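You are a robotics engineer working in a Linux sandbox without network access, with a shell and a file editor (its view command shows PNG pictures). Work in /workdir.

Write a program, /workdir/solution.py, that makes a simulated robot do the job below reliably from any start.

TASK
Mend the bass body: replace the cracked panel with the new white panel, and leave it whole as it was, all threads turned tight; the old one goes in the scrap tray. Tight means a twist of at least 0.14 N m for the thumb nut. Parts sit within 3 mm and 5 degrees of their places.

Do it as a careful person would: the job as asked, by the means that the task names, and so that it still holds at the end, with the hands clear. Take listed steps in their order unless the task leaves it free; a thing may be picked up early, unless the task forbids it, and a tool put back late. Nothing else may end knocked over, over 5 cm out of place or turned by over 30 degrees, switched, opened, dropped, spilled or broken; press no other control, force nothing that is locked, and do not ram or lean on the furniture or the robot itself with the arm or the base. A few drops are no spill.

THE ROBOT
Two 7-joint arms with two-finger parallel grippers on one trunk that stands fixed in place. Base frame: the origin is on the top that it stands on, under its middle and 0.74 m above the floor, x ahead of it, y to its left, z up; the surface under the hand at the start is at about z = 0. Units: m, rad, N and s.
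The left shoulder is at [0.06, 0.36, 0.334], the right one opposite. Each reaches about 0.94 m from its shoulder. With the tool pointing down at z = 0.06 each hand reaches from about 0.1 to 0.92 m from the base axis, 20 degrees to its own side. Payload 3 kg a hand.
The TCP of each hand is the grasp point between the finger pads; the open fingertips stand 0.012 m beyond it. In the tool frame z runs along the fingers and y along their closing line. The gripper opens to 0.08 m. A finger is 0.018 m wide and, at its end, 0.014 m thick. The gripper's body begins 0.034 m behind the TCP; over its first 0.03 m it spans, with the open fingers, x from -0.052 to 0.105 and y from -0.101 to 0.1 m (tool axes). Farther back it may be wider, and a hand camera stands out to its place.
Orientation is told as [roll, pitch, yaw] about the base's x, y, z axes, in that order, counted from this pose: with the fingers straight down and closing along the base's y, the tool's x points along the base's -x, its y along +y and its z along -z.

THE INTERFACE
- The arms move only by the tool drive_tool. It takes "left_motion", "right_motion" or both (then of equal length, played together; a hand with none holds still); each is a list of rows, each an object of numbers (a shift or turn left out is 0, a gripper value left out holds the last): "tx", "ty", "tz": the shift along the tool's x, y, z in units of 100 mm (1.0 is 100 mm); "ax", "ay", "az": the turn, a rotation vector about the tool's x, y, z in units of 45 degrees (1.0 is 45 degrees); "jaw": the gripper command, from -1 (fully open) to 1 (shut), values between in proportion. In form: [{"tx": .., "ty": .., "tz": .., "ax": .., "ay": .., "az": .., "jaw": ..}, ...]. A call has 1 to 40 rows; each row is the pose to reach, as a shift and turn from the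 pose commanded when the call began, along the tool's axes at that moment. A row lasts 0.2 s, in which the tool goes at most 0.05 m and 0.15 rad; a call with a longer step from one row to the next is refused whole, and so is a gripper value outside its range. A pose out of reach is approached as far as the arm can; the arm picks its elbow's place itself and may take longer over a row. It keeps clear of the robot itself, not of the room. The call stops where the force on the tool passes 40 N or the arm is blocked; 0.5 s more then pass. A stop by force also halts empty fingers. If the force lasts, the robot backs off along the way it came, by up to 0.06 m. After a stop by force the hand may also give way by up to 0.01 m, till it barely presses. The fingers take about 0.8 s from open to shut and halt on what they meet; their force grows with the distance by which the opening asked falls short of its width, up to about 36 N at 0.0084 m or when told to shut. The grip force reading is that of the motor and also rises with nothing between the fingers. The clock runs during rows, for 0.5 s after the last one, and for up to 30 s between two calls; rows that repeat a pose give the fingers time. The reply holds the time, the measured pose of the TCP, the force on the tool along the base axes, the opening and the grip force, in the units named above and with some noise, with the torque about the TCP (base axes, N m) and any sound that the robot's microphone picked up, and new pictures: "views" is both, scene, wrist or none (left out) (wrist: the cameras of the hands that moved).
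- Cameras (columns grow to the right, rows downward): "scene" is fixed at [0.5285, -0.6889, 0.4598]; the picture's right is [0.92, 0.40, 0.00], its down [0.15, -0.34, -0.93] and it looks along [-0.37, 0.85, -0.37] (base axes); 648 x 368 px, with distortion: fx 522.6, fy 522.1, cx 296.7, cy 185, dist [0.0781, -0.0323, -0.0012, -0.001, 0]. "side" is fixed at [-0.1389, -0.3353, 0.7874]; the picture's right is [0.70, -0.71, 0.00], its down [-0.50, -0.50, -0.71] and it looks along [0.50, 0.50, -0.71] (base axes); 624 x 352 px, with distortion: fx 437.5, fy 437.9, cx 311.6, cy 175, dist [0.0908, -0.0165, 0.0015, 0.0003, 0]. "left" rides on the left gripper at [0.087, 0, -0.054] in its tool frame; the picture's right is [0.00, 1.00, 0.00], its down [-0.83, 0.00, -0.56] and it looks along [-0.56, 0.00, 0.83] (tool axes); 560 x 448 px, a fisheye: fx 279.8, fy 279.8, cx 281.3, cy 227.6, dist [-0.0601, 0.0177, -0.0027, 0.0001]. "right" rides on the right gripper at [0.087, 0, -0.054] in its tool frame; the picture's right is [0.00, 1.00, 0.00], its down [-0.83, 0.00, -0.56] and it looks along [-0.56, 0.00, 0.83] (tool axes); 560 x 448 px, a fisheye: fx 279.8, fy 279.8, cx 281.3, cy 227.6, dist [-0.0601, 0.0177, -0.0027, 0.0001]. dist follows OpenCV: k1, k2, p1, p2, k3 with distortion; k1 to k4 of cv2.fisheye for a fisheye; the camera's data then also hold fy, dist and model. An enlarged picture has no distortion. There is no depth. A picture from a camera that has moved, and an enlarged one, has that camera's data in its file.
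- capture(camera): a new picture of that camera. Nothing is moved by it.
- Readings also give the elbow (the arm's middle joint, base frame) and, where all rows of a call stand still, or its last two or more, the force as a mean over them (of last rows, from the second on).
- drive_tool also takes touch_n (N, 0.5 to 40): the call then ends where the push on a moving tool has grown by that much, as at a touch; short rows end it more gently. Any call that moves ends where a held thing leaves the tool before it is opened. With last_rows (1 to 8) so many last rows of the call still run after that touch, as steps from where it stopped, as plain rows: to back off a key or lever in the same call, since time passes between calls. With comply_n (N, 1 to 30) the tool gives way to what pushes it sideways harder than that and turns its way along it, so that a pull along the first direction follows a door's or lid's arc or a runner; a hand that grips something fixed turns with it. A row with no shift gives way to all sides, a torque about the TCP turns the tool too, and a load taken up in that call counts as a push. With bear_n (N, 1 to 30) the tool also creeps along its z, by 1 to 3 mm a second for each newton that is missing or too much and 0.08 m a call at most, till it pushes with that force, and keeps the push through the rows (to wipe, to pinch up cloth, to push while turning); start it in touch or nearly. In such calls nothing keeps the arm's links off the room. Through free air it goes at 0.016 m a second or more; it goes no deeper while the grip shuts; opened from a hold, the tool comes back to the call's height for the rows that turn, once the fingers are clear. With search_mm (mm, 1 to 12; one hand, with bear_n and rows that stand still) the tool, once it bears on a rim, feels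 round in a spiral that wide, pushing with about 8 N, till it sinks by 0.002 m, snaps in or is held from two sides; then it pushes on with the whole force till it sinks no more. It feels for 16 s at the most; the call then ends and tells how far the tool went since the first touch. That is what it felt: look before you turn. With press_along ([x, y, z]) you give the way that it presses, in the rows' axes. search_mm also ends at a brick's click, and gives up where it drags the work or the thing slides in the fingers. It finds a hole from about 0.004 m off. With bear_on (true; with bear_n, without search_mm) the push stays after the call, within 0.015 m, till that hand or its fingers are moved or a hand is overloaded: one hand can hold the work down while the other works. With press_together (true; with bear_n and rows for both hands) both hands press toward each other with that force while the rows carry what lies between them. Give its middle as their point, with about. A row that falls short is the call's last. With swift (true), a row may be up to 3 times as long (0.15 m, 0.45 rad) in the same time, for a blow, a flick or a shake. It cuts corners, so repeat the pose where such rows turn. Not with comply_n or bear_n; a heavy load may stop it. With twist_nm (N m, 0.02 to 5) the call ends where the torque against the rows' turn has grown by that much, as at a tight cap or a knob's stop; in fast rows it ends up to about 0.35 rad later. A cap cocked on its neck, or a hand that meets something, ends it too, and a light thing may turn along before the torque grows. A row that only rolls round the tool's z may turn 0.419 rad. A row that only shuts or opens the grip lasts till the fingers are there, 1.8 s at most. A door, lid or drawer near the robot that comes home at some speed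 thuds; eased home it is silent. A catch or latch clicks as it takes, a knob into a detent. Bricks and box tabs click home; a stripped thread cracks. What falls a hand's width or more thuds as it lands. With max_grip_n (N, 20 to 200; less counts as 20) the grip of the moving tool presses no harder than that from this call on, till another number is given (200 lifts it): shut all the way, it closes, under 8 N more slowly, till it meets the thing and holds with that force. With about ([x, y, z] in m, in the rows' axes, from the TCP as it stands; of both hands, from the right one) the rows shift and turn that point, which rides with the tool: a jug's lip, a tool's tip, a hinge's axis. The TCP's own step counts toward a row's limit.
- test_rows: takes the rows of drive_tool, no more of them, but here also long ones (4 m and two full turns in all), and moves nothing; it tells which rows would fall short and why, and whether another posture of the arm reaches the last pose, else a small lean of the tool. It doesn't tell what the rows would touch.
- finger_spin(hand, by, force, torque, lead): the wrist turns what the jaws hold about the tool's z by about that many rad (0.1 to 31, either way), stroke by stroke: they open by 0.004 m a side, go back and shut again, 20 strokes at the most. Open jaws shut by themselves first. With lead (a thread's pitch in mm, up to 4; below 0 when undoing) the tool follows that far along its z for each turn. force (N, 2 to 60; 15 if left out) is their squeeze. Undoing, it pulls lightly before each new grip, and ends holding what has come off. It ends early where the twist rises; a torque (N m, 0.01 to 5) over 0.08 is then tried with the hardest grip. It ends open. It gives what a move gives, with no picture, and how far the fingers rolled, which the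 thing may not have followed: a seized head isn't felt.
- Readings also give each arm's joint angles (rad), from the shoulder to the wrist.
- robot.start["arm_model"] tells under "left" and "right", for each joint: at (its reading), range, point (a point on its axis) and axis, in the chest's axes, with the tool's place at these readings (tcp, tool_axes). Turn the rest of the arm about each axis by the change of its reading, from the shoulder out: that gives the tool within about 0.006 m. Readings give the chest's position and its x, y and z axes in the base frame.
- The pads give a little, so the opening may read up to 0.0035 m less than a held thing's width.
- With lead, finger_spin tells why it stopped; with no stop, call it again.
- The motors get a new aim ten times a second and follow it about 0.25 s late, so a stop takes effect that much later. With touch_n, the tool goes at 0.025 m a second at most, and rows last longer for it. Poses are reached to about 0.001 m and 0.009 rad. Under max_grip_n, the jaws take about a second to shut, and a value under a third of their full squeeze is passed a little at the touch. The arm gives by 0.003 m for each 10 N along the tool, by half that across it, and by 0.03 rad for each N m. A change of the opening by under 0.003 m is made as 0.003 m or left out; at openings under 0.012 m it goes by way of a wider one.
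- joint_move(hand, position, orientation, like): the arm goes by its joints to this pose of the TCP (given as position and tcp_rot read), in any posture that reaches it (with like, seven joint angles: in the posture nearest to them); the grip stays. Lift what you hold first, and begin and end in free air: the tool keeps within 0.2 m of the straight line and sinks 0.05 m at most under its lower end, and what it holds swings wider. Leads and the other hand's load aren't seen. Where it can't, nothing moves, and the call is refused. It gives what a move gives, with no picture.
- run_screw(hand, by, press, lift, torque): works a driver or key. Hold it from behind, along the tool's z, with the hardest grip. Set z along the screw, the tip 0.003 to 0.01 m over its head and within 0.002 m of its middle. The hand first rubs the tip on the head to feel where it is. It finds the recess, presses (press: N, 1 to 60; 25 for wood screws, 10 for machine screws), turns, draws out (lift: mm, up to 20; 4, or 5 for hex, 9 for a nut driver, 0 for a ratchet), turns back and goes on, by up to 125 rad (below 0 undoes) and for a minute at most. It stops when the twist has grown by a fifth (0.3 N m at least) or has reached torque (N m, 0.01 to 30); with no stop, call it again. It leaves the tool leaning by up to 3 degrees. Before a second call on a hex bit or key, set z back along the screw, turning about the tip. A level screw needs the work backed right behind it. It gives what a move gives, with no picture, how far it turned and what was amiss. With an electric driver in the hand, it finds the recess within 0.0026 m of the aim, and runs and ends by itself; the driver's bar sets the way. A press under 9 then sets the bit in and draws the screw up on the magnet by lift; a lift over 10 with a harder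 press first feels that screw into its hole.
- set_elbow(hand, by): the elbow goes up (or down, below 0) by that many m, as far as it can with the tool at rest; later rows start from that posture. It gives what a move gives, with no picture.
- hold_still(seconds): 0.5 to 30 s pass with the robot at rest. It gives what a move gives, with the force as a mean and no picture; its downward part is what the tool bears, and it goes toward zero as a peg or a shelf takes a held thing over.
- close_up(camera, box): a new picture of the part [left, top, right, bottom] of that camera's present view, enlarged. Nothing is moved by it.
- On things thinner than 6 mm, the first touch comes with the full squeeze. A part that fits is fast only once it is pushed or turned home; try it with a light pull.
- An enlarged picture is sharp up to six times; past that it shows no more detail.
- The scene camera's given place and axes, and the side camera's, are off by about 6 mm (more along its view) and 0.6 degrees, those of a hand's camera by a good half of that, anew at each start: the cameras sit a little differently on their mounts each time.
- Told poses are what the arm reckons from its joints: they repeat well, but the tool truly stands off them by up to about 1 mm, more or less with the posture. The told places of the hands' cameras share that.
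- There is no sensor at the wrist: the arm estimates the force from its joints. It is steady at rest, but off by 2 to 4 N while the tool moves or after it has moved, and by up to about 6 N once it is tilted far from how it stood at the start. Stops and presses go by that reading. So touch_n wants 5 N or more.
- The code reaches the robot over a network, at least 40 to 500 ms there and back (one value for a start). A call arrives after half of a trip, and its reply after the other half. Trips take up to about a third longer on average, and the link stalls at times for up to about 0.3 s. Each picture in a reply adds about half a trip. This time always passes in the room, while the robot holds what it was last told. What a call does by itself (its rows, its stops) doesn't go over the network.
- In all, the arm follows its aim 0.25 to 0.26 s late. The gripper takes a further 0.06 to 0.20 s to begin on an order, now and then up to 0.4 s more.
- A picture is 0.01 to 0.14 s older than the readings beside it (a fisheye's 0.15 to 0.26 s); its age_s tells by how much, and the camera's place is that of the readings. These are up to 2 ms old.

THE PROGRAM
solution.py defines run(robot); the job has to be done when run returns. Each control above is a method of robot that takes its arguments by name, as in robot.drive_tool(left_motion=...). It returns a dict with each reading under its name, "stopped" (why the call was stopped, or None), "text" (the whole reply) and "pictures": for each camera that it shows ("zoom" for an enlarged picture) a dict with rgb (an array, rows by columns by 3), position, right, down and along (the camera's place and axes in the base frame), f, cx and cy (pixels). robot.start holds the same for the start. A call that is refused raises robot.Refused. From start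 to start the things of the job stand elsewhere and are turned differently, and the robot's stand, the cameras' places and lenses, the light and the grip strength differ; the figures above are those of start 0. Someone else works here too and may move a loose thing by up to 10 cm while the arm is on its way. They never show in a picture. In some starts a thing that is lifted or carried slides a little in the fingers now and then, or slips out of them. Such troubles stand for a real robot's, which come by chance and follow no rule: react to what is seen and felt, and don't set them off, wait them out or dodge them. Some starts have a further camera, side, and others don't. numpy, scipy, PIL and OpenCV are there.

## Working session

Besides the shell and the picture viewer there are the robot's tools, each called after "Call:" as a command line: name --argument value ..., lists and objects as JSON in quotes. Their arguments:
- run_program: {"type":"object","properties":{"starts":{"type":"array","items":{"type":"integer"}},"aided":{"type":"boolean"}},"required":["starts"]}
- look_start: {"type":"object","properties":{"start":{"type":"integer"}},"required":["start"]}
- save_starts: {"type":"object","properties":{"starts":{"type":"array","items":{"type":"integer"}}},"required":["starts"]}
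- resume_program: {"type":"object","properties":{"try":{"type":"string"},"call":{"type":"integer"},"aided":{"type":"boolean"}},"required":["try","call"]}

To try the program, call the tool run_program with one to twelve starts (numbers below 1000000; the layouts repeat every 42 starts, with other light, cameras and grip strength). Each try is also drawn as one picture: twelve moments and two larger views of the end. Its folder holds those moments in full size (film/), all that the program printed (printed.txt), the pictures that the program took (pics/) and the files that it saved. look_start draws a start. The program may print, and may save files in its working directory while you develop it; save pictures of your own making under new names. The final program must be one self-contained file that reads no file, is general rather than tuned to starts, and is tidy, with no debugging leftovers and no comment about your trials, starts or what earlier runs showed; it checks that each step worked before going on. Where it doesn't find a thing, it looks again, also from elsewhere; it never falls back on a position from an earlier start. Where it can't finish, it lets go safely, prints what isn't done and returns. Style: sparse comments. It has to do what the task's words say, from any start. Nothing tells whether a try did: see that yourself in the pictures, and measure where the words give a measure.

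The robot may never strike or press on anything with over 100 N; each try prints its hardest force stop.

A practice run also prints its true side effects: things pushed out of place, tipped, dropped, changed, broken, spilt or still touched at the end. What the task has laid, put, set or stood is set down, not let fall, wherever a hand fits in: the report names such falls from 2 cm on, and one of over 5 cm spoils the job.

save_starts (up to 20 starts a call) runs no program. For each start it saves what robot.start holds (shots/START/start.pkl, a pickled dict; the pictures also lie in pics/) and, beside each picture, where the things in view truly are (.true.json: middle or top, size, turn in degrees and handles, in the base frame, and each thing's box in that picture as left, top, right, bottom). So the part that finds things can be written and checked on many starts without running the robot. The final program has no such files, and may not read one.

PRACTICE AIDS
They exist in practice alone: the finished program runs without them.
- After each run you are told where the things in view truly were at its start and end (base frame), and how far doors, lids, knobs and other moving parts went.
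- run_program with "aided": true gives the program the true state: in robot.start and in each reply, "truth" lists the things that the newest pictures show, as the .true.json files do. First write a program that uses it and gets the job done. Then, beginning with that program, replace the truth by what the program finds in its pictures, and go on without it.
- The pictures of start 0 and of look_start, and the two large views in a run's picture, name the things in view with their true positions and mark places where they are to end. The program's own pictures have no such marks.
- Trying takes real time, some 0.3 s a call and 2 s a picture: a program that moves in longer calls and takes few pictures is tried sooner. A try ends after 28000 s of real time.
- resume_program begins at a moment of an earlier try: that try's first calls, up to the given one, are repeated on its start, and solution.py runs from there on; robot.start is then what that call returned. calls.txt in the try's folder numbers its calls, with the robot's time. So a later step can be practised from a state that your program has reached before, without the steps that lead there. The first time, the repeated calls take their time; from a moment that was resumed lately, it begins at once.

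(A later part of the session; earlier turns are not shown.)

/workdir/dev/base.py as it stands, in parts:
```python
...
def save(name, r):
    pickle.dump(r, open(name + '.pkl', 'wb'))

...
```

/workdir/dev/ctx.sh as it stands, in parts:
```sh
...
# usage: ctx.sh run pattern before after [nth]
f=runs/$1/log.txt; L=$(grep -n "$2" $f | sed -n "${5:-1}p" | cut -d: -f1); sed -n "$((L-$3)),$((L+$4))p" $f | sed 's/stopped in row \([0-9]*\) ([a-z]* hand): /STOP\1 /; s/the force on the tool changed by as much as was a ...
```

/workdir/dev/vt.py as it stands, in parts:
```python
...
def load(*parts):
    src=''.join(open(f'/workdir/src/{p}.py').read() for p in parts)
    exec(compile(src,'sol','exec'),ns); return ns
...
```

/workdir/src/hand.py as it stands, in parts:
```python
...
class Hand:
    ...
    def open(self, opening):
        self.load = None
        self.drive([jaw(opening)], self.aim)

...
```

View /workdir/v/m.png

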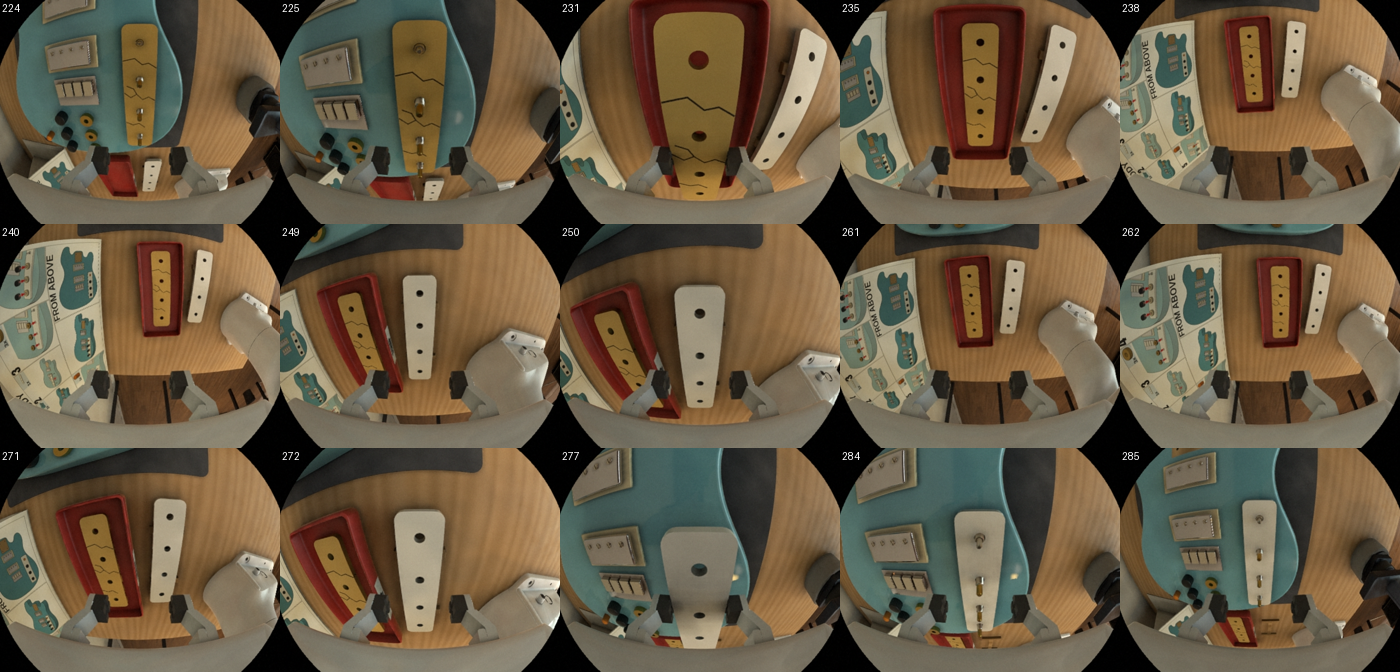

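Call:
run_program --starts '[148,149,150,151,152,153,154,155,156,157,158,159]'

```text
start 148: the program ran to its end; ended at 1117 s after 416 calls; force stops 0; side effects: none; picture: runs/060_start148/film.png
truly, at the start (base frame, m): white panel middle [0.223, 0.175, 0.012], turned -90.0 degrees; thumb nut middle [0.254, -0.041, 0.056], turned -90.0 degrees; dome knob middle [0.254, -0.041, 0.071], turned -90.0 degrees; thumb nut middle [0.254, -0.089, 0.056], turned -90.0 degrees; dome knob middle [0.254, -0.089, 0.071], turned -90.0 degrees; thumb nut middle [0.254, -0.137, 0.056], turned -90.0 degrees; dome knob middle [0.254, -0.137, 0.071], turned -90.0 degrees; switch tip middle [0.254, -0.185, 0.067], turned -90.0 degrees; cracked panel middle [0.254, -0.113, 0.048], turned -90.0 degrees; scrap tray top [0.33, 0.196, 0.004], turned -82.0 degrees; leaflet middle [0.566, 0.269, 0.133], turned -92.0 degrees; bass body middle [0.349, -0.19, 0.038], turned -90.0 degrees; scrap tray middle [0.33, 0.196, 0.013], turned -82.0 degrees
truly, at the end (base frame, m): white panel middle [0.255, -0.108, 0.048], turned -91.0 degrees; thumb nut middle [0.256, -0.037, 0.056], turned 87.0 degrees; dome knob middle [0.256, -0.037, 0.071], turned -91.0 degrees; thumb nut middle [0.255, -0.085, 0.056], turned 104.0 degrees; dome knob middle [0.255, -0.085, 0.071], turned -91.0 degrees; thumb nut middle [0.255, -0.133, 0.056], turned 102.0 degrees; dome knob middle [0.255, -0.133, 0.071], turned -90.0 degrees; switch tip middle [0.254, -0.181, 0.067], turned -92.0 degrees; cracked panel middle [0.331, 0.197, 0.008], turned -82.0 degrees; scrap tray top [0.33, 0.196, 0.004], turned -82.0 degrees; bass body middle [0.349, -0.187, 0.038], turned -91.0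 degrees; patch plug middle [0.291, -0.621, 0.007], turned 132.0 degrees; patch plug middle [0.249, -0.621, 0.007], turned 8.0 degrees; scrap tray middle [0.33, 0.196, 0.013], turned -82.0 degrees; power plug middle [0.207, -0.628, 0.006], turned 8.0 degrees
Done.

start 149: the program ran to its end; ended at 1100 s after 415 calls; force stops 0; side effects: none; picture: runs/060_start149/film.png
truly, at the start (base frame, m): white panel middle [0.223, 0.175, 0.012], turned -90.0 degrees; thumb nut middle [0.254, -0.041, 0.056], turned -90.0 degrees; dome knob middle [0.254, -0.041, 0.071], turned -90.0 degrees; thumb nut middle [0.254, -0.089, 0.056], turned -90.0 degrees; dome knob middle [0.254, -0.089, 0.071], turned -90.0 degrees; thumb nut middle [0.254, -0.137, 0.056], turned -90.0 degrees; dome knob middle [0.254, -0.137, 0.071], turned -90.0 degrees; switch tip middle [0.254, -0.185, 0.067], turned -90.0 degrees; cracked panel middle [0.254, -0.113, 0.048], turned -90.0 degrees; scrap tray top [0.34, 0.231, 0.004], turned -96.0 degrees; leaflet middle [0.555, 0.267, 0.133], turned -88.0 degrees; scrap tray middle [0.34, 0.231, 0.013], turned -96.0 degrees; bass body middle [0.349, -0.19, 0.038], turned -90.0 degrees
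truly, at the end (base frame, m): white panel middle [0.255, -0.111, 0.048], turned -91.0 degrees; thumb nut middle [0.256, -0.039, 0.056], turned 102.0 degrees; dome knob middle [0.256, -0.039, 0.071], turned -90.0 degrees; thumb nut middle [0.255, -0.087, 0.056], turned 87.0 degrees; dome knob middle [0.255, -0.087, 0.071], turned -91.0 degrees; thumb nut middle [0.255, -0.135, 0.056], turned 100.0 degrees; dome knob middle [0.255, -0.135, 0.071], turned -91.0 degrees; switch tip middle [0.255, -0.183, 0.067], turned -91.0 degrees; cracked panel middle [0.341, 0.23, 0.008], turned -96.0 degrees; scrap tray top [0.34, 0.231, 0.004], turned -96.0 degrees; bass body middle [0.35, -0.189, 0.038], turned -90.0 degrees; patch plug middle [0.291, -0.621, 0.007], turned 132.0 degrees; patch plug middle [0.249, -0.621, 0.007], turned 8.0 degrees; power plug middle [0.207, -0.628, 0.006], turned 8.0 degrees
Done.

start 150: the program ran to its end; ended at 1122 s after 447 calls; force stops 1, the hardest at 40 N; side effects: none; picture: runs/060_start150/film.png
truly, at the start (base frame, m): white panel middle [0.223, 0.125, 0.012], turned -90.0 degrees; thumb nut middle [0.254, -0.091, 0.056], turned -90.0 degrees; dome knob middle [0.254, -0.091, 0.071], turned -90.0 degrees; thumb nut middle [0.254, -0.139, 0.056], turned -90.0 degrees; dome knob middle [0.254, -0.139, 0.071], turned -90.0 degrees; thumb nut middle [0.254, -0.187, 0.056], turned -90.0 degrees; dome knob middle [0.254, -0.187, 0.071], turned -90.0 degrees; switch tip middle [0.254, -0.235, 0.067], turned -90.0 degrees; cracked panel middle [0.254, -0.163, 0.048], turned -90.0 degrees; scrap tray top [0.322, 0.16, 0.004], turned -93.0 degrees; leaflet middle [0.571, 0.213, 0.133], turned -89.0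 degrees; scrap tray middle [0.322, 0.16, 0.013], turned -93.0 degrees; bass body middle [0.349, -0.24, 0.038], turned -90.0 degrees
truly, at the end (base frame, m): white panel middle [0.257, -0.163, 0.048], turned -90.0 degrees; thumb nut middle [0.256, -0.091, 0.056], turned 89.0 degrees; dome knob middle [0.256, -0.091, 0.071], turned -91.0 degrees; thumb nut middle [0.256, -0.139, 0.056], turned 88.0 degrees; dome knob middle [0.256, -0.139, 0.071], turned -90.0 degrees; thumb nut middle [0.256, -0.187, 0.056], turned 104.0 degrees; dome knob middle [0.256, -0.187, 0.071], turned -91.0 degrees; switch tip middle [0.256, -0.235, 0.067], turned -90.0 degrees; cracked panel middle [0.326, 0.16, 0.008], turned -93.0 degrees; scrap tray top [0.322, 0.16, 0.004], turned -93.0 degrees; bass body middle [0.351, -0.24, 0.038], turned -90.0 degrees; patch plug middle [0.291, -0.671, 0.007], turned 132.0 degrees; scrap tray middle [0.322, 0.16, 0.013], turned -93.0 degrees; patch plug middle [0.249, -0.671, 0.007], turned 8.0 degrees
Trying again, as the right hand met something.
Done.

start 151: the program ran to its end; ended at 1080 s after 415 calls; force stops 0; side effects: none; picture: runs/060_start151/film.png
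truly, at the start (base frame, m): white panel middle [0.273, 0.175, 0.012], turned -90.0 degrees; thumb nut middle [0.304, -0.041, 0.056], turned -90.0 degrees; dome knob middle [0.304, -0.041, 0.071], turned -90.0 degrees; thumb nut middle [0.304, -0.089, 0.056], turned -90.0 degrees; dome knob middle [0.304, -0.089, 0.071], turned -90.0 degrees; thumb nut middle [0.304, -0.137, 0.056], turned -90.0 degrees; dome knob middle [0.304, -0.137, 0.071], turned -90.0 degrees; switch tip middle [0.304, -0.185, 0.067], turned -90.0 degrees; cracked panel middle [0.304, -0.113, 0.048], turned -90.0 degrees; scrap tray top [0.398, 0.195, 0.004], turned -107.0 degrees; leaflet middle [0.615, 0.254, 0.133], turned -95.0 degrees; bass body middle [0.399, -0.19, 0.038], turned -90.0 degrees; scrap tray middle [0.398, 0.195, 0.013], turned -107.0 degrees
truly, at the end (base frame, m): white panel middle [0.306, -0.112, 0.048], turned -90.0 degrees; thumb nut middle [0.305, -0.04, 0.056], turned 107.0 degrees; dome knob middle [0.305, -0.04, 0.071], turned -91.0 degrees; thumb nut middle [0.305, -0.088, 0.056], turned 102.0 degrees; dome knob middle [0.305, -0.088, 0.071], turned -89.0 degrees; thumb nut middle [0.305, -0.136, 0.056], turned 99.0 degrees; dome knob middle [0.305, -0.136, 0.071], turned -90.0 degrees; switch tip middle [0.305, -0.184, 0.067], turned -90.0 degrees; cracked panel middle [0.4, 0.194, 0.008], turned -107.0 degrees; scrap tray top [0.398, 0.195, 0.004], turned -107.0 degrees; bass body middle [0.4, -0.189, 0.038], turned -90.0 degrees; patch plug middle [0.341, -0.621, 0.007], turned 132.0 degrees; patch plug middle [0.299, -0.621, 0.007], turned 8.0 degrees; power plug middle [0.257, -0.628, 0.006], turned 8.0 degrees; scrap tray middle [0.398, 0.195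, 0.013], turned -107.0 degrees; power plug middle [0.215, -0.628, 0.006], turned 98.0 degrees
Done.

start 152: the program ran to its end; ended at 1009 s after 414 calls; force stops 1, the hardest at 40 N; side effects: none; picture: runs/060_start152/film.png
truly, at the start (base frame, m): white panel middle [0.223, 0.175, 0.012], turned -90.0 degrees; thumb nut middle [0.254, -0.041, 0.056], turned -90.0 degrees; dome knob middle [0.254, -0.041, 0.071], turned -90.0 degrees; thumb nut middle [0.254, -0.089, 0.056], turned -90.0 degrees; dome knob middle [0.254, -0.089, 0.071], turned -90.0 degrees; thumb nut middle [0.254, -0.137, 0.056], turned -90.0 degrees; dome knob middle [0.254, -0.137, 0.071], turned -90.0 degrees; switch tip middle [0.254, -0.185, 0.067], turned -90.0 degrees; cracked panel middle [0.254, -0.113, 0.048], turned -90.0 degrees; scrap tray top [0.329, 0.217, 0.004], turned -82.0 degrees; leaflet middle [0.561, 0.266, 0.133], turned -87.0 degrees; scrap tray middle [0.329, 0.217, 0.013], turned -82.0 degrees; bass body middle [0.349, -0.19, 0.038], turned -90.0 degrees
truly, at the end (base frame, m): white panel middle [0.258, -0.111, 0.048], turned -91.0 degrees; thumb nut middle [0.258, -0.038, 0.056], turned 105.0 degrees; dome knob middle [0.258, -0.038, 0.071], turned -91.0 degrees; thumb nut middle [0.258, -0.086, 0.056], turned 87.0 degrees; dome knob middle [0.258, -0.086, 0.071], turned -90.0 degrees; thumb nut middle [0.257, -0.134, 0.056], turned 103.0 degrees; dome knob middle [0.257, -0.134, 0.071], turned -91.0 degrees; switch tip middle [0.256, -0.182, 0.066], turned -91.0 degrees; cracked panel middle [0.33, 0.215, 0.008], turned -82.0 degrees; scrap tray top [0.329, 0.217, 0.004], turned -82.0 degrees; bass body middle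 [0.351, -0.188, 0.038], turned -91.0 degrees; patch plug middle [0.291, -0.621, 0.007], turned 132.0 degrees; patch plug middle [0.249, -0.621, 0.007], turned 8.0 degrees; power plug middle [0.207, -0.628, 0.006], turned 8.0 degrees; scrap tray middle [0.329, 0.217, 0.013], turned -82.0 degrees
Done.

start 153: the program ran to its end; ended at 1051 s after 414 calls; force stops 0; side effects: none; picture: runs/060_start153/film.png
truly, at the start (base frame, m): white panel middle [0.273, 0.125, 0.012], turned -90.0 degrees; thumb nut middle [0.304, -0.091, 0.056], turned -90.0 degrees; dome knob middle [0.304, -0.091, 0.071], turned -90.0 degrees; thumb nut middle [0.304, -0.139, 0.056], turned -90.0 degrees; dome knob middle [0.304, -0.139, 0.071], turned -90.0 degrees; thumb nut middle [0.304, -0.187, 0.056], turned -90.0 degrees; dome knob middle [0.304, -0.187, 0.071], turned -90.0 degrees; switch tip middle [0.304, -0.235, 0.067], turned -90.0 degrees; cracked panel middle [0.304, -0.163, 0.048], turned -90.0 degrees; scrap tray top [0.396, 0.181, 0.004], turned -92.0 degrees; leaflet middle [0.627, 0.21, 0.133], turned -90.0 degrees; scrap tray middle [0.396, 0.181, 0.013], turned -92.0 degrees; bass body middle [0.399, -0.24, 0.038], turned -90.0 degrees
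truly, at the end (base frame, m): white panel middle [0.306, -0.159, 0.048], turned -91.0 degrees; thumb nut middle [0.306, -0.088, 0.056], turned 104.0 degrees; dome knob middle [0.306, -0.088, 0.071], turned -91.0 degrees; thumb nut middle [0.306, -0.136, 0.056], turned 96.0 degrees; dome knob middle [0.306, -0.136, 0.071], turned -90.0 degrees; thumb nut middle [0.305, -0.184, 0.056], turned 97.0 degrees; dome knob middle [0.305, -0.184, 0.071], turned -91.0 degrees; switch tip middle [0.305, -0.232, 0.067], turned -91.0 degrees; cracked panel middle [0.398, 0.182, 0.008], turned -92.0 degrees; scrap tray top [0.396, 0.181, 0.004], turned -92.0 degrees; bass body middle [0.4, -0.238, 0.038], turned -91.0 degrees; patch plug middle [0.341, -0.671, 0.007], turned 132.0 degrees; patch plug middle [0.299, -0.671, 0.007], turned 8.0 degrees; power plug middle [0.257, -0.678, 0.006], turned 8.0 degrees
Done.

start 154: the program ran to its end; ended at 1046 s after 422 calls; force stops 1, the hardest at 40 N; side effects: none; picture: runs/060_start154/film.png
truly, at the start (base frame, m): white panel middle [0.223, 0.125, 0.012], turned -90.0 degrees; thumb nut middle [0.254, -0.091, 0.056], turned -90.0 degrees; dome knob middle [0.254, -0.091, 0.071], turned -90.0 degrees; thumb nut middle [0.254, -0.139, 0.056], turned -90.0 degrees; dome knob middle [0.254, -0.139, 0.071], turned -90.0 degrees; thumb nut middle [0.254, -0.187, 0.056], turned -90.0 degrees; dome knob middle [0.254, -0.187, 0.071], turned -90.0 degrees; switch tip middle [0.254, -0.235, 0.067], turned -90.0 degrees; cracked panel middle [0.254, -0.163, 0.048], turned -90.0 degrees; scrap tray top [0.316, 0.131, 0.004], turned -90.0 degrees; leaflet middle [0.558, 0.21, 0.133], turned -89.0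 degrees; scrap tray middle [0.316, 0.131, 0.013], turned -90.0 degrees; bass body middle [0.349, -0.24, 0.038], turned -90.0 degrees
truly, at the end (base frame, m): white panel middle [0.255, -0.159, 0.048], turned -91.0 degrees; thumb nut middle [0.256, -0.087, 0.056], turned 104.0 degrees; dome knob middle [0.256, -0.087, 0.071], turned -91.0 degrees; thumb nut middle [0.255, -0.135, 0.056], turned 102.0 degrees; dome knob middle [0.255, -0.135, 0.071], turned -91.0 degrees; thumb nut middle [0.255, -0.183, 0.056], turned 101.0 degrees; dome knob middle [0.255, -0.183, 0.071], turned -91.0 degrees; switch tip middle [0.254, -0.231, 0.067], turned -91.0 degrees; cracked panel middle [0.315, 0.132, 0.008], turned -90.0 degrees; scrap tray top [0.316, 0.131, 0.004], turned -90.0 degrees; bass body middle [0.349, -0.237, 0.038], turned -91.0 degrees; scrap tray middle [0.316, 0.131, 0.013], turned -90.0 degrees; patch plug middle [0.291, -0.671, 0.007], turned 132.0 degrees; patch plug middle [0.249, -0.671, 0.007], turned 8.0 degrees
Done.

start 155: the program ran to its end; ended at 1144 s after 423 calls; force stops 0; side effects: none; picture: runs/060_start155/film.png
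truly, at the start (base frame, m): white panel middle [0.172, 0.241, 0.012], turned -96.0 degrees; thumb nut middle [0.204, 0.009, 0.056], turned -90.0 degrees; dome knob middle [0.204, 0.009, 0.071], turned -90.0 degrees; thumb nut middle [0.204, -0.039, 0.056], turned -90.0 degrees; dome knob middle [0.204, -0.039, 0.071], turned -90.0 degrees; thumb nut middle [0.204, -0.087, 0.056], turned -90.0 degrees; dome knob middle [0.204, -0.087, 0.071], turned -90.0 degrees; switch tip middle [0.204, -0.135, 0.067], turned -90.0 degrees; cracked panel middle [0.204, -0.063, 0.048], turned -90.0 degrees; scrap tray top [0.323, 0.256, 0.004], turned -98.0 degrees; leaflet middle [0.514, 0.306, 0.133], turned -92.0 degrees; bass body middle [0.299, -0.14, 0.038], turned -90.0 degrees; scrap tray middle [0.323, 0.256, 0.013], turned -98.0 degrees
truly, at the end (base frame, m): white panel middle [0.205, -0.06, 0.048], turned -91.0 degrees; thumb nut middle [0.206, 0.012, 0.056], turned 90.0 degrees; dome knob middle [0.206, 0.012, 0.071], turned -90.0 degrees; thumb nut middle [0.205, -0.036, 0.056], turned 88.0 degrees; dome knob middle [0.205, -0.036, 0.071], turned -90.0 degrees; thumb nut middle [0.205, -0.084, 0.056], turned 101.0 degrees; dome knob middle [0.205, -0.084, 0.071], turned -91.0 degrees; switch tip middle [0.204, -0.132, 0.067], turned -90.0 degrees; cracked panel middle [0.323, 0.257, 0.008], turned -98.0 degrees; scrap tray top [0.323, 0.256, 0.004], turned -98.0 degrees; bass body middle [0.299, -0.138, 0.038], turned -91.0 degrees; patch plug middle [0.241, -0.571, 0.007], turned 132.0 degrees; patch plug middle [0.199, -0.571, 0.007], turned 8.0 degrees; scrap tray middle [0.323, 0.256, 0.013], turned -98.0 degrees
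Done.

start 156: the program ran to its end; ended at 1001 s after 416 calls; force stops 0; side effects: none; picture: runs/060_start156/film.png
truly, at the start (base frame, m): white panel middle [0.223, 0.125, 0.012], turned -90.0 degrees; thumb nut middle [0.254, -0.091, 0.056], turned -90.0 degrees; dome knob middle [0.254, -0.091, 0.071], turned -90.0 degrees; thumb nut middle [0.254, -0.139, 0.056], turned -90.0 degrees; dome knob middle [0.254, -0.139, 0.071], turned -90.0 degrees; thumb nut middle [0.254, -0.187, 0.056], turned -90.0 degrees; dome knob middle [0.254, -0.187, 0.071], turned -90.0 degrees; switch tip middle [0.254, -0.235, 0.067], turned -90.0 degrees; cracked panel middle [0.254, -0.163, 0.048], turned -90.0 degrees; scrap tray top [0.347, 0.139, 0.004], turned -95.0 degrees; leaflet middle [0.554, 0.217, 0.133], turned -92.0 degrees; bass body middle [0.349, -0.24, 0.038], turned -90.0 degrees; scrap tray middle [0.347, 0.139, 0.013], turned -95.0 degrees
truly, at the end (base frame, m): white panel middle [0.256, -0.161, 0.048], turned -91.0 degrees; thumb nut middle [0.256, -0.089, 0.056], turned 102.0 degrees; dome knob middle [0.256, -0.089, 0.071], turned -91.0 degrees; thumb nut middle [0.256, -0.137, 0.056], turned 105.0 degrees; dome knob middle [0.256, -0.137, 0.071], turned -90.0 degrees; thumb nut middle [0.255, -0.185, 0.056], turned 102.0 degrees; dome knob middle [0.255, -0.185, 0.071], turned -90.0 degrees; switch tip middle [0.255, -0.233, 0.067], turned -91.0 degrees; cracked panel middle [0.348, 0.139, 0.008], turned -95.0 degrees; scrap tray top [0.347, 0.139, 0.004], turned -95.0 degrees; bass body middle [0.35, -0.239, 0.038], turned -91.0 degrees; scrap tray middle [0.347, 0.139, 0.013], turned -95.0 degrees; patch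 plug middle [0.291, -0.671, 0.007], turned 132.0 degrees; patch plug middle [0.249, -0.671, 0.007], turned 8.0 degrees
Done.

start 157: the program ran to its end; ended at 975 s after 411 calls; force stops 0; side effects: none; picture: runs/060_start157/film.png
truly, at the start (base frame, m): white panel middle [0.273, 0.125, 0.012], turned -90.0 degrees; thumb nut middle [0.304, -0.091, 0.056], turned -90.0 degrees; dome knob middle [0.304, -0.091, 0.071], turned -90.0 degrees; thumb nut middle [0.304, -0.139, 0.056], turned -90.0 degrees; dome knob middle [0.304, -0.139, 0.071], turned -90.0 degrees; thumb nut middle [0.304, -0.187, 0.056], turned -90.0 degrees; dome knob middle [0.304, -0.187, 0.071], turned -90.0 degrees; switch tip middle [0.304, -0.235, 0.067], turned -90.0 degrees; cracked panel middle [0.304, -0.163, 0.048], turned -90.0 degrees; scrap tray top [0.426, 0.184, 0.004], turned -76.0 degrees; leaflet middle [0.627, 0.21, 0.133], turned -90.0 degrees; scrap tray middle [0.426, 0.184, 0.013], turned -76.0 degrees; bass body middle [0.399, -0.24, 0.038], turned -90.0 degrees
truly, at the end (base frame, m): white panel middle [0.305, -0.16, 0.048], turned -91.0 degrees; thumb nut middle [0.305, -0.089, 0.056], turned 105.0 degrees; dome knob middle [0.305, -0.089, 0.071], turned -90.0 degrees; thumb nut middle [0.305, -0.137, 0.056], turned 101.0 degrees; dome knob middle [0.305, -0.137, 0.071], turned -90.0 degrees; thumb nut middle [0.305, -0.185, 0.056], turned 102.0 degrees; dome knob middle [0.305, -0.185, 0.071], turned -90.0 degrees; switch tip middle [0.304, -0.233, 0.067], turned -91.0 degrees; cracked panel middle [0.428, 0.184, 0.008], turned -76.0 degrees; scrap tray top [0.426, 0.184, 0.004], turned -76.0 degrees; bass body middle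 [0.399, -0.238, 0.038], turned -90.0 degrees; patch plug middle [0.341, -0.671, 0.007], turned 132.0 degrees; patch plug middle [0.299, -0.671, 0.007], turned 8.0 degrees; power plug middle [0.257, -0.678, 0.006], turned 8.0 degrees
Done.

start 158: the program ran to its end; ended at 1075 s after 413 calls; force stops 0; side effects: none; picture: runs/060_start158/film.png
truly, at the start (base frame, m): white panel middle [0.273, 0.275, 0.012], turned -90.0 degrees; thumb nut middle [0.304, 0.059, 0.056], turned -90.0 degrees; dome knob middle [0.304, 0.059, 0.071], turned -90.0 degrees; thumb nut middle [0.304, 0.011, 0.056], turned -90.0 degrees; dome knob middle [0.304, 0.011, 0.071], turned -90.0 degrees; thumb nut middle [0.304, -0.037, 0.056], turned -90.0 degrees; dome knob middle [0.304, -0.037, 0.071], turned -90.0 degrees; switch tip middle [0.304, -0.085, 0.067], turned -90.0 degrees; cracked panel middle [0.304, -0.013, 0.048], turned -90.0 degrees; scrap tray top [0.391, 0.329, 0.004], turned -100.0 degrees; leaflet middle [0.604, 0.371, 0.133], turned -90.0 degrees; bass body middle [0.399, -0.09, 0.038], turned -90.0 degrees; scrap tray middle [0.391, 0.329, 0.013], turned -100.0 degrees
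truly, at the end (base frame, m): white panel middle [0.301, -0.008, 0.048], turned -90.0 degrees; thumb nut middle [0.302, 0.063, 0.056], turned 101.0 degrees; dome knob middle [0.302, 0.063, 0.071], turned -91.0 degrees; thumb nut middle [0.302, 0.015, 0.056], turned 104.0 degrees; dome knob middle [0.302, 0.015, 0.071], turned -90.0 degrees; thumb nut middle [0.302, -0.033, 0.056], turned 102.0 degrees; dome knob middle [0.302, -0.033, 0.071], turned -90.0 degrees; switch tip middle [0.301, -0.081, 0.067], turned -91.0 degrees; cracked panel middle [0.393, 0.331, 0.008], turned -100.0 degrees; scrap tray top [0.391, 0.329, 0.004], turned -100.0 degrees; bass body middle [0.396, -0.087, 0.038], turned -90.0 degrees; patch plug middle [0.341, -0.521, 0.007], turned 132.0 degrees; patch plug middle [0.299, -0.521, 0.007], turned 8.0 degrees; power plug middle [0.257, -0.528, 0.006], turned 8.0 degrees; patch lead middle [0.32, -0.638, 0.003]; power plug middle [0.215, -0.528, 0.006], turned 98.0 degrees
Done.

start 159: the program ran to its end; ended at 977 s after 412 calls; force stops 0; side effects: none; picture: runs/060_start159/film.png
truly, at the start (base frame, m): white panel middle [0.273, 0.175, 0.012], turned -90.0 degrees; thumb nut middle [0.304, -0.041, 0.056], turned -90.0 degrees; dome knob middle [0.304, -0.041, 0.071], turned -90.0 degrees; thumb nut middle [0.304, -0.089, 0.056], turned -90.0 degrees; dome knob middle [0.304, -0.089, 0.071], turned -90.0 degrees; thumb nut middle [0.304, -0.137, 0.056], turned -90.0 degrees; dome knob middle [0.304, -0.137, 0.071], turned -90.0 degrees; switch tip middle [0.304, -0.185, 0.067], turned -90.0 degrees; cracked panel middle [0.304, -0.113, 0.048], turned -90.0 degrees; scrap tray top [0.418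, 0.216, 0.004], turned -83.0 degrees; leaflet middle [0.607, 0.26, 0.133], turned -89.0 degrees; bass body middle [0.399, -0.19, 0.038], turned -90.0 degrees; scrap tray middle [0.418, 0.216, 0.013], turned -83.0 degrees
truly, at the end (base frame, m): white panel middle [0.305, -0.111, 0.048], turned -90.0 degrees; thumb nut middle [0.305, -0.039, 0.056], turned 105.0 degrees; dome knob middle [0.305, -0.039, 0.071], turned -90.0 degrees; thumb nut middle [0.305, -0.087, 0.056], turned 103.0 degrees; dome knob middle [0.305, -0.087, 0.071], turned -91.0 degrees; thumb nut middle [0.305, -0.135, 0.056], turned 102.0 degrees; dome knob middle [0.305, -0.135, 0.071], turned -91.0 degrees; switch tip middle [0.304, -0.183, 0.067], turned -90.0 degrees; cracked panel middle [0.419, 0.217, 0.008], turned -83.0 degrees; scrap tray top [0.418, 0.216, 0.004], turned -83.0 degrees; bass body middle [0.399, -0.188, 0.038], turned -91.0 degrees; patch plug middle [0.341, -0.621, 0.007], turned 132.0 degrees; patch plug middle [0.299, -0.621, 0.007], turned 8.0 degrees; power plug middle [0.257, -0.628, 0.006], turned 8.0 degrees; power plug middle [0.215, -0.628, 0.006], turned 98.0 degrees; scrap tray middle [0.418, 0.216, 0.013], turned -83.0 degrees
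Done.
```

```bash
cd /workdir; for s in 150; do awk 'NR>=165 && NR<=245 {printf "%s:%s%s ", $1,$2,substr($4,1,1)}' runs/060_start$s/calls.txt; echo; done; head -3 runs/060_start150/calls.txt; python3 - <<'E'
import glob,os,json,numpy as np
from PIL import Image, ImageDraw
fs=[f for f in sorted(glob.glob('runs/060_start150/pics/*_right.png')) if not os.path.basename(f).startswith('000')][6:]
m=Image.new('RGB',(5*280,3*224))
for i,f in enumerate(fs[:15]):
    print(os.path.basename(f)[:3],np.round(json.load(open(f[:-3]+'json'))['position'],3).tolist(),end='; ')
    im=Image.open(f).resize((280,224)); ImageDraw.Draw(im).text((2,2),os.path.basename(f)[:3]); m.paste(im,(280*(i%5),224*(i//5)))
m.save('v/m.png')
E
```

```text
165:379.3d 166:380.3d 167:381.7d 168:387.3d 169:391.2j 170:391.3t 171:393.1d 172:393.1t 173:396.7d 174:396.8t 175:400.4d 176:400.5t 177:404.1d 178:405.5d 179:405.6t 180:407.0d 181:409.5d 182:410.9d 183:412.4t 184:415.2d 185:416.9d 186:418.3d 187:419.5d 188:421.9d 189:423.3d 190:425.3d 191:429.3d 192:430.5d 193:433.9d 194:435.0d 195:436.6d 196:436.8t 197:438.4d 198:439.6d 199:441.2d 200:446.5t 201:448.0d 202:449.6d 203:451.1d 204:452.3d 205:454.7d 206:456.4d 207:459.7d 208:463.1d 209:464.2d 210:468.7d 211:470.4d 212:471.3d 213:473.1d 214:474.3d 215:474.3t 216:475.7d 217:478.5d 218:480.1d 219:497.8t 220:498.5d 221:500.1d 222:501.7d 223:518.5t 224:519.3d 225:521.3d 226:522.7d 227:542.6t 228:543.4d 229:545.9d 230:547.6d 231:565.9t 232:566.7d 233:568.4d 234:570.1d 235:587.0t 236:587.8d 237:589.1d 238:591.0d 239:606.5t 240:606.6t 241:607.6d 242:610.1d 243:611.5d 244:619.4d 245:621.5j 
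1 2.0 s drive_tool
2 3.6 s drive_tool
3 6.5 s joint_move
225 [0.254, -0.25, 0.214]; 226 [0.254, -0.25, 0.157]; 231 [0.318, 0.072, 0.113]; 236 [0.318, 0.073, 0.172]; 239 [0.299, 0.061, 0.324]; 240 [0.37, 0.061, 0.324]; 243 [0.224, 0.038, 0.184]; 244 [0.223, 0.038, 0.121]; 250 [0.254, -0.249, 0.15]; 259 [0.3, 0.058, 0.324]; 260 [0.37, 0.058, 0.324]; 264 [0.3, 0.059, 0.354]; 265 [0.37, 0.059, 0.353]; 268 [0.3, 0.178, 0.324]; 269 [0.37, 0.178, 0.325]; 
```

View /workdir/v/m.png

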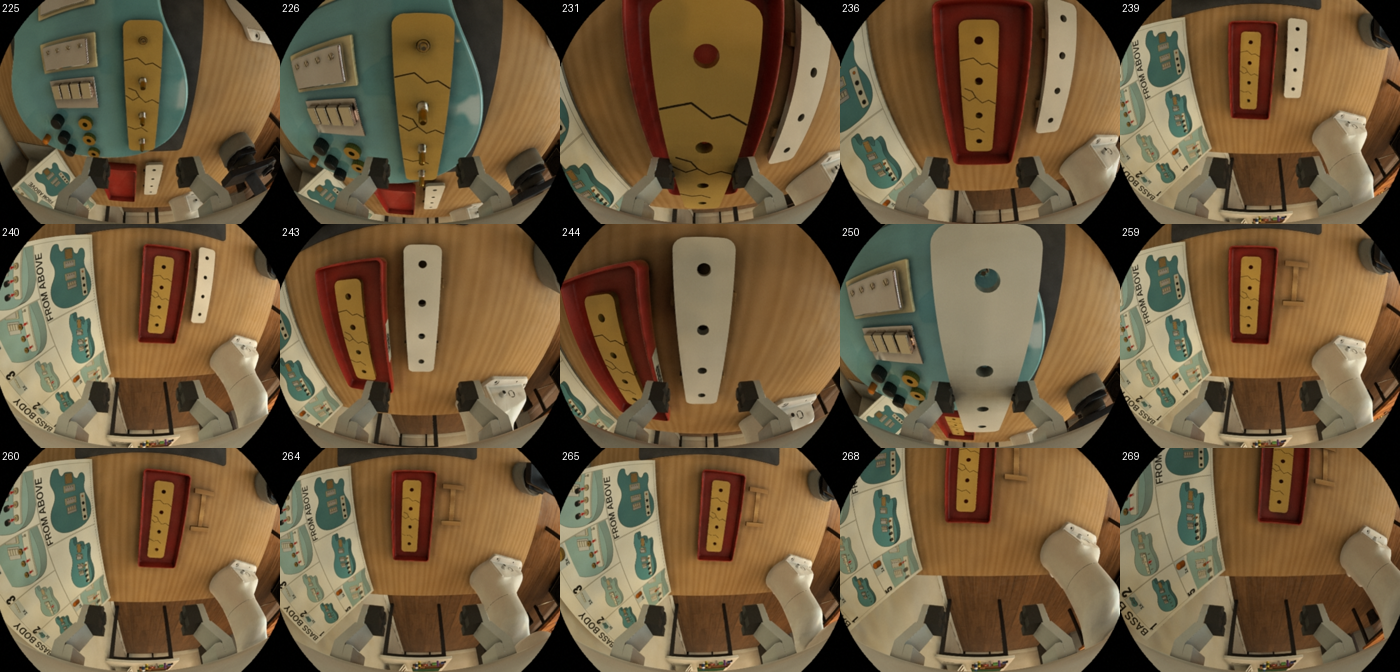

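```bash
cd /workdir; cat > solution.py <<'E'
def run(robot):
    print(robot.start['text'][:1500])
E
```

```text
(no output)
```

Call:
resume_program --try "060_start150" --call 211

```text
start 150: the program ran to its end; ended at 470 s after 0 calls; force stops 1, the hardest at 40 N; side effects: gb plate is still touched; picture: runs/061_start150/film.png
truly, at the start (base frame, m): white panel middle [0.223, 0.125, 0.012], turned -90.0 degrees; thumb nut middle [0.254, -0.091, 0.056], turned -90.0 degrees; dome knob middle [0.254, -0.091, 0.071], turned -90.0 degrees; thumb nut middle [0.254, -0.139, 0.056], turned -90.0 degrees; dome knob middle [0.254, -0.139, 0.071], turned -90.0 degrees; thumb nut middle [0.254, -0.187, 0.056], turned -90.0 degrees; dome knob middle [0.254, -0.187, 0.071], turned -90.0 degrees; switch tip middle [0.254, -0.235, 0.067], turned -90.0 degrees; cracked panel middle [0.254, -0.163, 0.048], turned -90.0 degrees; scrap tray top [0.322, 0.16, 0.004], turned -93.0 degrees; leaflet middle [0.571, 0.213, 0.133], turned -89.0 degrees; scrap tray middle [0.322, 0.16, 0.013], turned -93.0 degrees; bass body middle [0.349, -0.24, 0.038], turned -90.0 degrees
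truly, at the end (base frame, m): white panel middle [0.254, -0.162, 0.048], turned -90.0 degrees; thumb nut middle [0.342, -0.052, 0.048], turned 126.0 degrees; dome knob middle [0.391, -0.056, 0.053], turned -90.0 degrees; thumb nut middle [0.342, -0.087, 0.048], turned 116.0 degrees; dome knob middle [0.391, -0.09, 0.053], turned -90.0 degrees; thumb nut middle [0.34, -0.121, 0.048], turned 124.0 degrees; dome knob middle [0.391, -0.125, 0.053], turned -90.0 degrees; switch tip middle [0.438, -0.082, 0.054], turned -90.0 degrees; cracked panel middle [0.326, 0.16, 0.008], turned -93.0 degrees; scrap tray top [0.322, 0.16, 0.004], turned -93.0 degrees; bass body middle [0.349, -0.24, 0.038], turned -90.0 degrees; scrap tray middle [0.322, 0.16, 0.013], turned -93.0 degrees
time_s: 470.4
left_position: [0.3598, 0.6006, 0.4182]
left_tcp_rot: [-0.002, 0.004, -0.002]
left_ft_force: [1.4, -0.3, -0.1]
left_mean force: [0.46, -1.79, 0.51]
left_moment: [-0.06, 0.1, -0.04]
left_opening: 0.0343
left_finger_force: 0.1
left_joint angles: [-0.37, -0.571, -0.25, 2.382, -0.138, 1.321, -0.548]
left_elbow: [-0.044, 0.3421, 0.6429]
right_position: [0.2544, -0.1628, 0.0581]
right_tcp_rot: [0.0, 0.0, 1.565]
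right_ft_force: [-1.8, 0.9, -0.8]
right_mean force: [-5.28, -1.52, 22.77]
right_moment: [0.12, -0.12, 0.07]
right_opening: 0.0511
right_finger_force: 0.0
right_joint angles: [-1.127, -0.138, 2.217, 2.988, 1.011, 0.131, -1.48]
right_elbow: [0.0801, -0.248, 0.6401]
right joints allow a turn about the tool's z of: [3.84, -2.269]
chest position: [-0.0001, -0.0002, 0.3342]
chest axes: [[1.0, 0.0, 0.0], [0.0, 1.0, 0.0], [0.0, 0.0, 1.0]]
stops so far: 1, the hardest at 40 N
stopped in row 1 (right hand): the force on the tool passed its limit at 40 N (the readings are from after the stop); the commanded pose is now the measured one
```

```bash
cd /workdir; cp dev/final_c.py solution.py
```

```text
(no output)
```

```bash
cd /workdir; grep -h -B2 -A2 "INSERT" runs/058_start93/log.txt runs/058_start103/log.txt runs/058_start116/log.txt | sed 's/, /,/g; s/  */ /g; s/the force on the tool changed by as much as was asked; the/touch/; s/HELD.*Q/Q/' | cut -c1-230; cat > solution.py <<'E'
def run(robot):
    print([l for l in robot.start['text'].splitlines() if l.startswith(('right_p','right_f','right_m','right_j','stop','heard'))])
E
```

```text
 #212 t486.6 r [0.2546,-0.1742,0.0936] [1.566,-0.0,-0.002] F [-0.4,1.8,0.9] Mz -0.11 op 0.0412 43.7 Q [-0.2,-0.4,1.4,3.0,1.1,0.5,-1.5]
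 #213 t491.2 r [0.2558,-0.1738,0.0585] [1.566,0.007,0.002] F [3.2,2.1,2.7] Mz -0.09 op 0.0412 44.3 7 stopped in row 19 (right hand): touch Q [-0.8,-0.3,1.9,3.0,1.3,0.3,-1.7]
INSERT (0,0) 0.0001
 #214 t492.3 r [0.2558,-0.1738,0.0586] [1.566,0.007,0.002] F [0.4,3.0,0.1] Mz -0.13 op 0.0532 0.0 Q [-0.8,-0.3,1.9,3.0,1.3,0.3,-1.7]
 #215 t493.9 r [0.2551,-0.174,0.1039] [1.566,0.007,0.002] F [0.3,2.5,-0.8] Mz -0.08 op 0.0532 0.0 wrist Q [-0.2,-0.5,1.3,3.0,1.2,0.6,-1.6]
--
 #218 t497.0 r [0.2049,-0.0862,0.0931] [1.564,0.005,-0.0] F [1.3,0.7,-0.2] Mz 0.25 op 0.0416 41.0 Q [0.5,-0.1,0.7,3.0,0.3,0.2,-0.7]
 #219 t501.6 r [0.2057,-0.0867,0.0575] [1.562,0.005,-0.0] F [0.1,1.3,0.0] Mz 0.16 op 0.0416 41.0 7 stopped in row 20 (right hand): touch Q [0.4,0.1,0.5,3.0,-0.6,0.1,-0.1]
INSERT (0,0) 0.0001
 #220 t502.8 r [0.2056,-0.0867,0.0574] [1.564,0.005,-0.0] F [0.2,1.3,0.6] Mz 0.16 op 0.0526 0.1 Q [0.4,0.1,0.5,3.0,-0.6,0.1,-0.1]
 #221 t504.5 r [0.2053,-0.0858,0.1025] [1.564,-0.002,-0.002] F [-0.1,1.5,-0.1] Mz -0.02 op 0.0526 0.1 wrist Q [0.4,-0.2,0.8,3.0,0.4,0.3,-0.8]
--
 #208 t482.9 r [0.3048,-0.0122,0.0932] [1.564,0.002,0.002] F [-0.3,0.6,0.7] Mz 0.13 op 0.0409 40.3 Q [0.5,0.2,0.4,2.6,-0.2,0.4,-0.5]
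 #209 t487.6 r [0.3051,-0.0121,0.0587] [1.562,0.0,0.002] F [-0.7,0.7,1.7] Mz 0.1 op 0.0409 40.0 7 stopped in row 20 (right hand): touch Q [0.6,0.3,0.3,2.6,-0.4,0.3,-0.4]
INSERT (0,0) 0.0003
 #210 t488.6 r [0.3051,-0.0121,0.0586] [1.562,0.0,0.002] F [-0.9,0.8,0.9] Mz 0.1 op 0.0529 0.1 Q [0.6,0.3,0.3,2.6,-0.4,0.3,-0.4]
 #211 t490.1 r [0.3041,-0.0131,0.1034] [1.562,0.0,0.002] F [0.3,-0.6,0.0] Mz 0.03 op 0.0529 0.1 wrist Q [0.5,0.1,0.5,2.6,-0.2,0.4,-0.5]
```

Call:
resume_program --try "060_start150" --call 210

```text
start 150: the program ran to its end; ended at 469 s after 0 calls; force stops 0; side effects: gb plate is still touched; picture: runs/062_start150/film.png
truly, at the start (base frame, m): white panel middle [0.223, 0.125, 0.012], turned -90.0 degrees; thumb nut middle [0.254, -0.091, 0.056], turned -90.0 degrees; dome knob middle [0.254, -0.091, 0.071], turned -90.0 degrees; thumb nut middle [0.254, -0.139, 0.056], turned -90.0 degrees; dome knob middle [0.254, -0.139, 0.071], turned -90.0 degrees; thumb nut middle [0.254, -0.187, 0.056], turned -90.0 degrees; dome knob middle [0.254, -0.187, 0.071], turned -90.0 degrees; switch tip middle [0.254, -0.235, 0.067], turned -90.0 degrees; cracked panel middle [0.254, -0.163, 0.048], turned -90.0 degrees; scrap tray top [0.322, 0.16, 0.004], turned -93.0 degrees; leaflet middle [0.571, 0.213, 0.133], turned -89.0 degrees; scrap tray middle [0.322, 0.16, 0.013], turned -93.0 degrees; bass body middle [0.349, -0.24, 0.038], turned -90.0 degrees
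truly, at the end (base frame, m): white panel middle [0.254, -0.162, 0.048], turned -90.0 degrees; thumb nut middle [0.342, -0.052, 0.048], turned 126.0 degrees; dome knob middle [0.391, -0.056, 0.053], turned -90.0 degrees; thumb nut middle [0.342, -0.087, 0.048], turned 116.0 degrees; dome knob middle [0.391, -0.09, 0.053], turned -90.0 degrees; thumb nut middle [0.34, -0.121, 0.048], turned 124.0 degrees; dome knob middle [0.391, -0.125, 0.053], turned -90.0 degrees; switch tip middle [0.438, -0.082, 0.054], turned -90.0 degrees; cracked panel middle [0.326, 0.16, 0.008], turned -93.0 degrees; scrap tray top [0.322, 0.16, 0.004], turned -93.0 degrees; bass body middle [0.349, -0.24, 0.038], turned -90.0 degrees; scrap tray middle [0.322, 0.16, 0.013], turned -93.0 degrees
['right_position: [0.2543, -0.1622, 0.0583]', 'right_ft_force: [-0.9, -0.4, -0.7]', 'right_moment: [0.11, -0.01, 0.04]', 'right_finger_force: 35.5', 'right_joint angles: [-1.131, -0.136, 2.222, 2.988, 1.018, 0.127, -1.489]', "stopped in row 20 (right hand): the force on the tool changed by as much as was asked; the commanded pose now lies on the row's line, as far along as the tool got"]
```

```bash
cd /workdir; cp dev/final_c.py solution.py
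```

```text
(no output)
```

```bash
cd /workdir && cmp solution.py dev/final_c.py && echo same && wc -l solution.py && python3 -m py_compile solution.py && echo compiled && grep -n "open(\|pickle\|truth\|DEV\|imwrite" solution.py | head -40
```

```text
same
1289 solution.py
compiled
196:    def open(self, opening):
813:            hand.open(part.jaws)
844:            hand.open(part.width + 0.005)
849:        hand.open(part.jaws)
864:        hand.open(part.jaws)
877:        hand.open(NUT_JAWS)
915:            hand.open(NUT_JAWS)
968:        hand.open(part.jaws)
1001:        hand.open(max(hand.opening + 0.004, part.jaws if part else 0))
1160:        hand.open(PANEL_JAWS)
1211:        hand.open(PANEL_JAWS + 0.004)
1223:        hand.open(max(hand.opening + 0.004, PANEL_JAWS))
1259:        hand.open(min(hand.opening + 0.008, 0.08))
```

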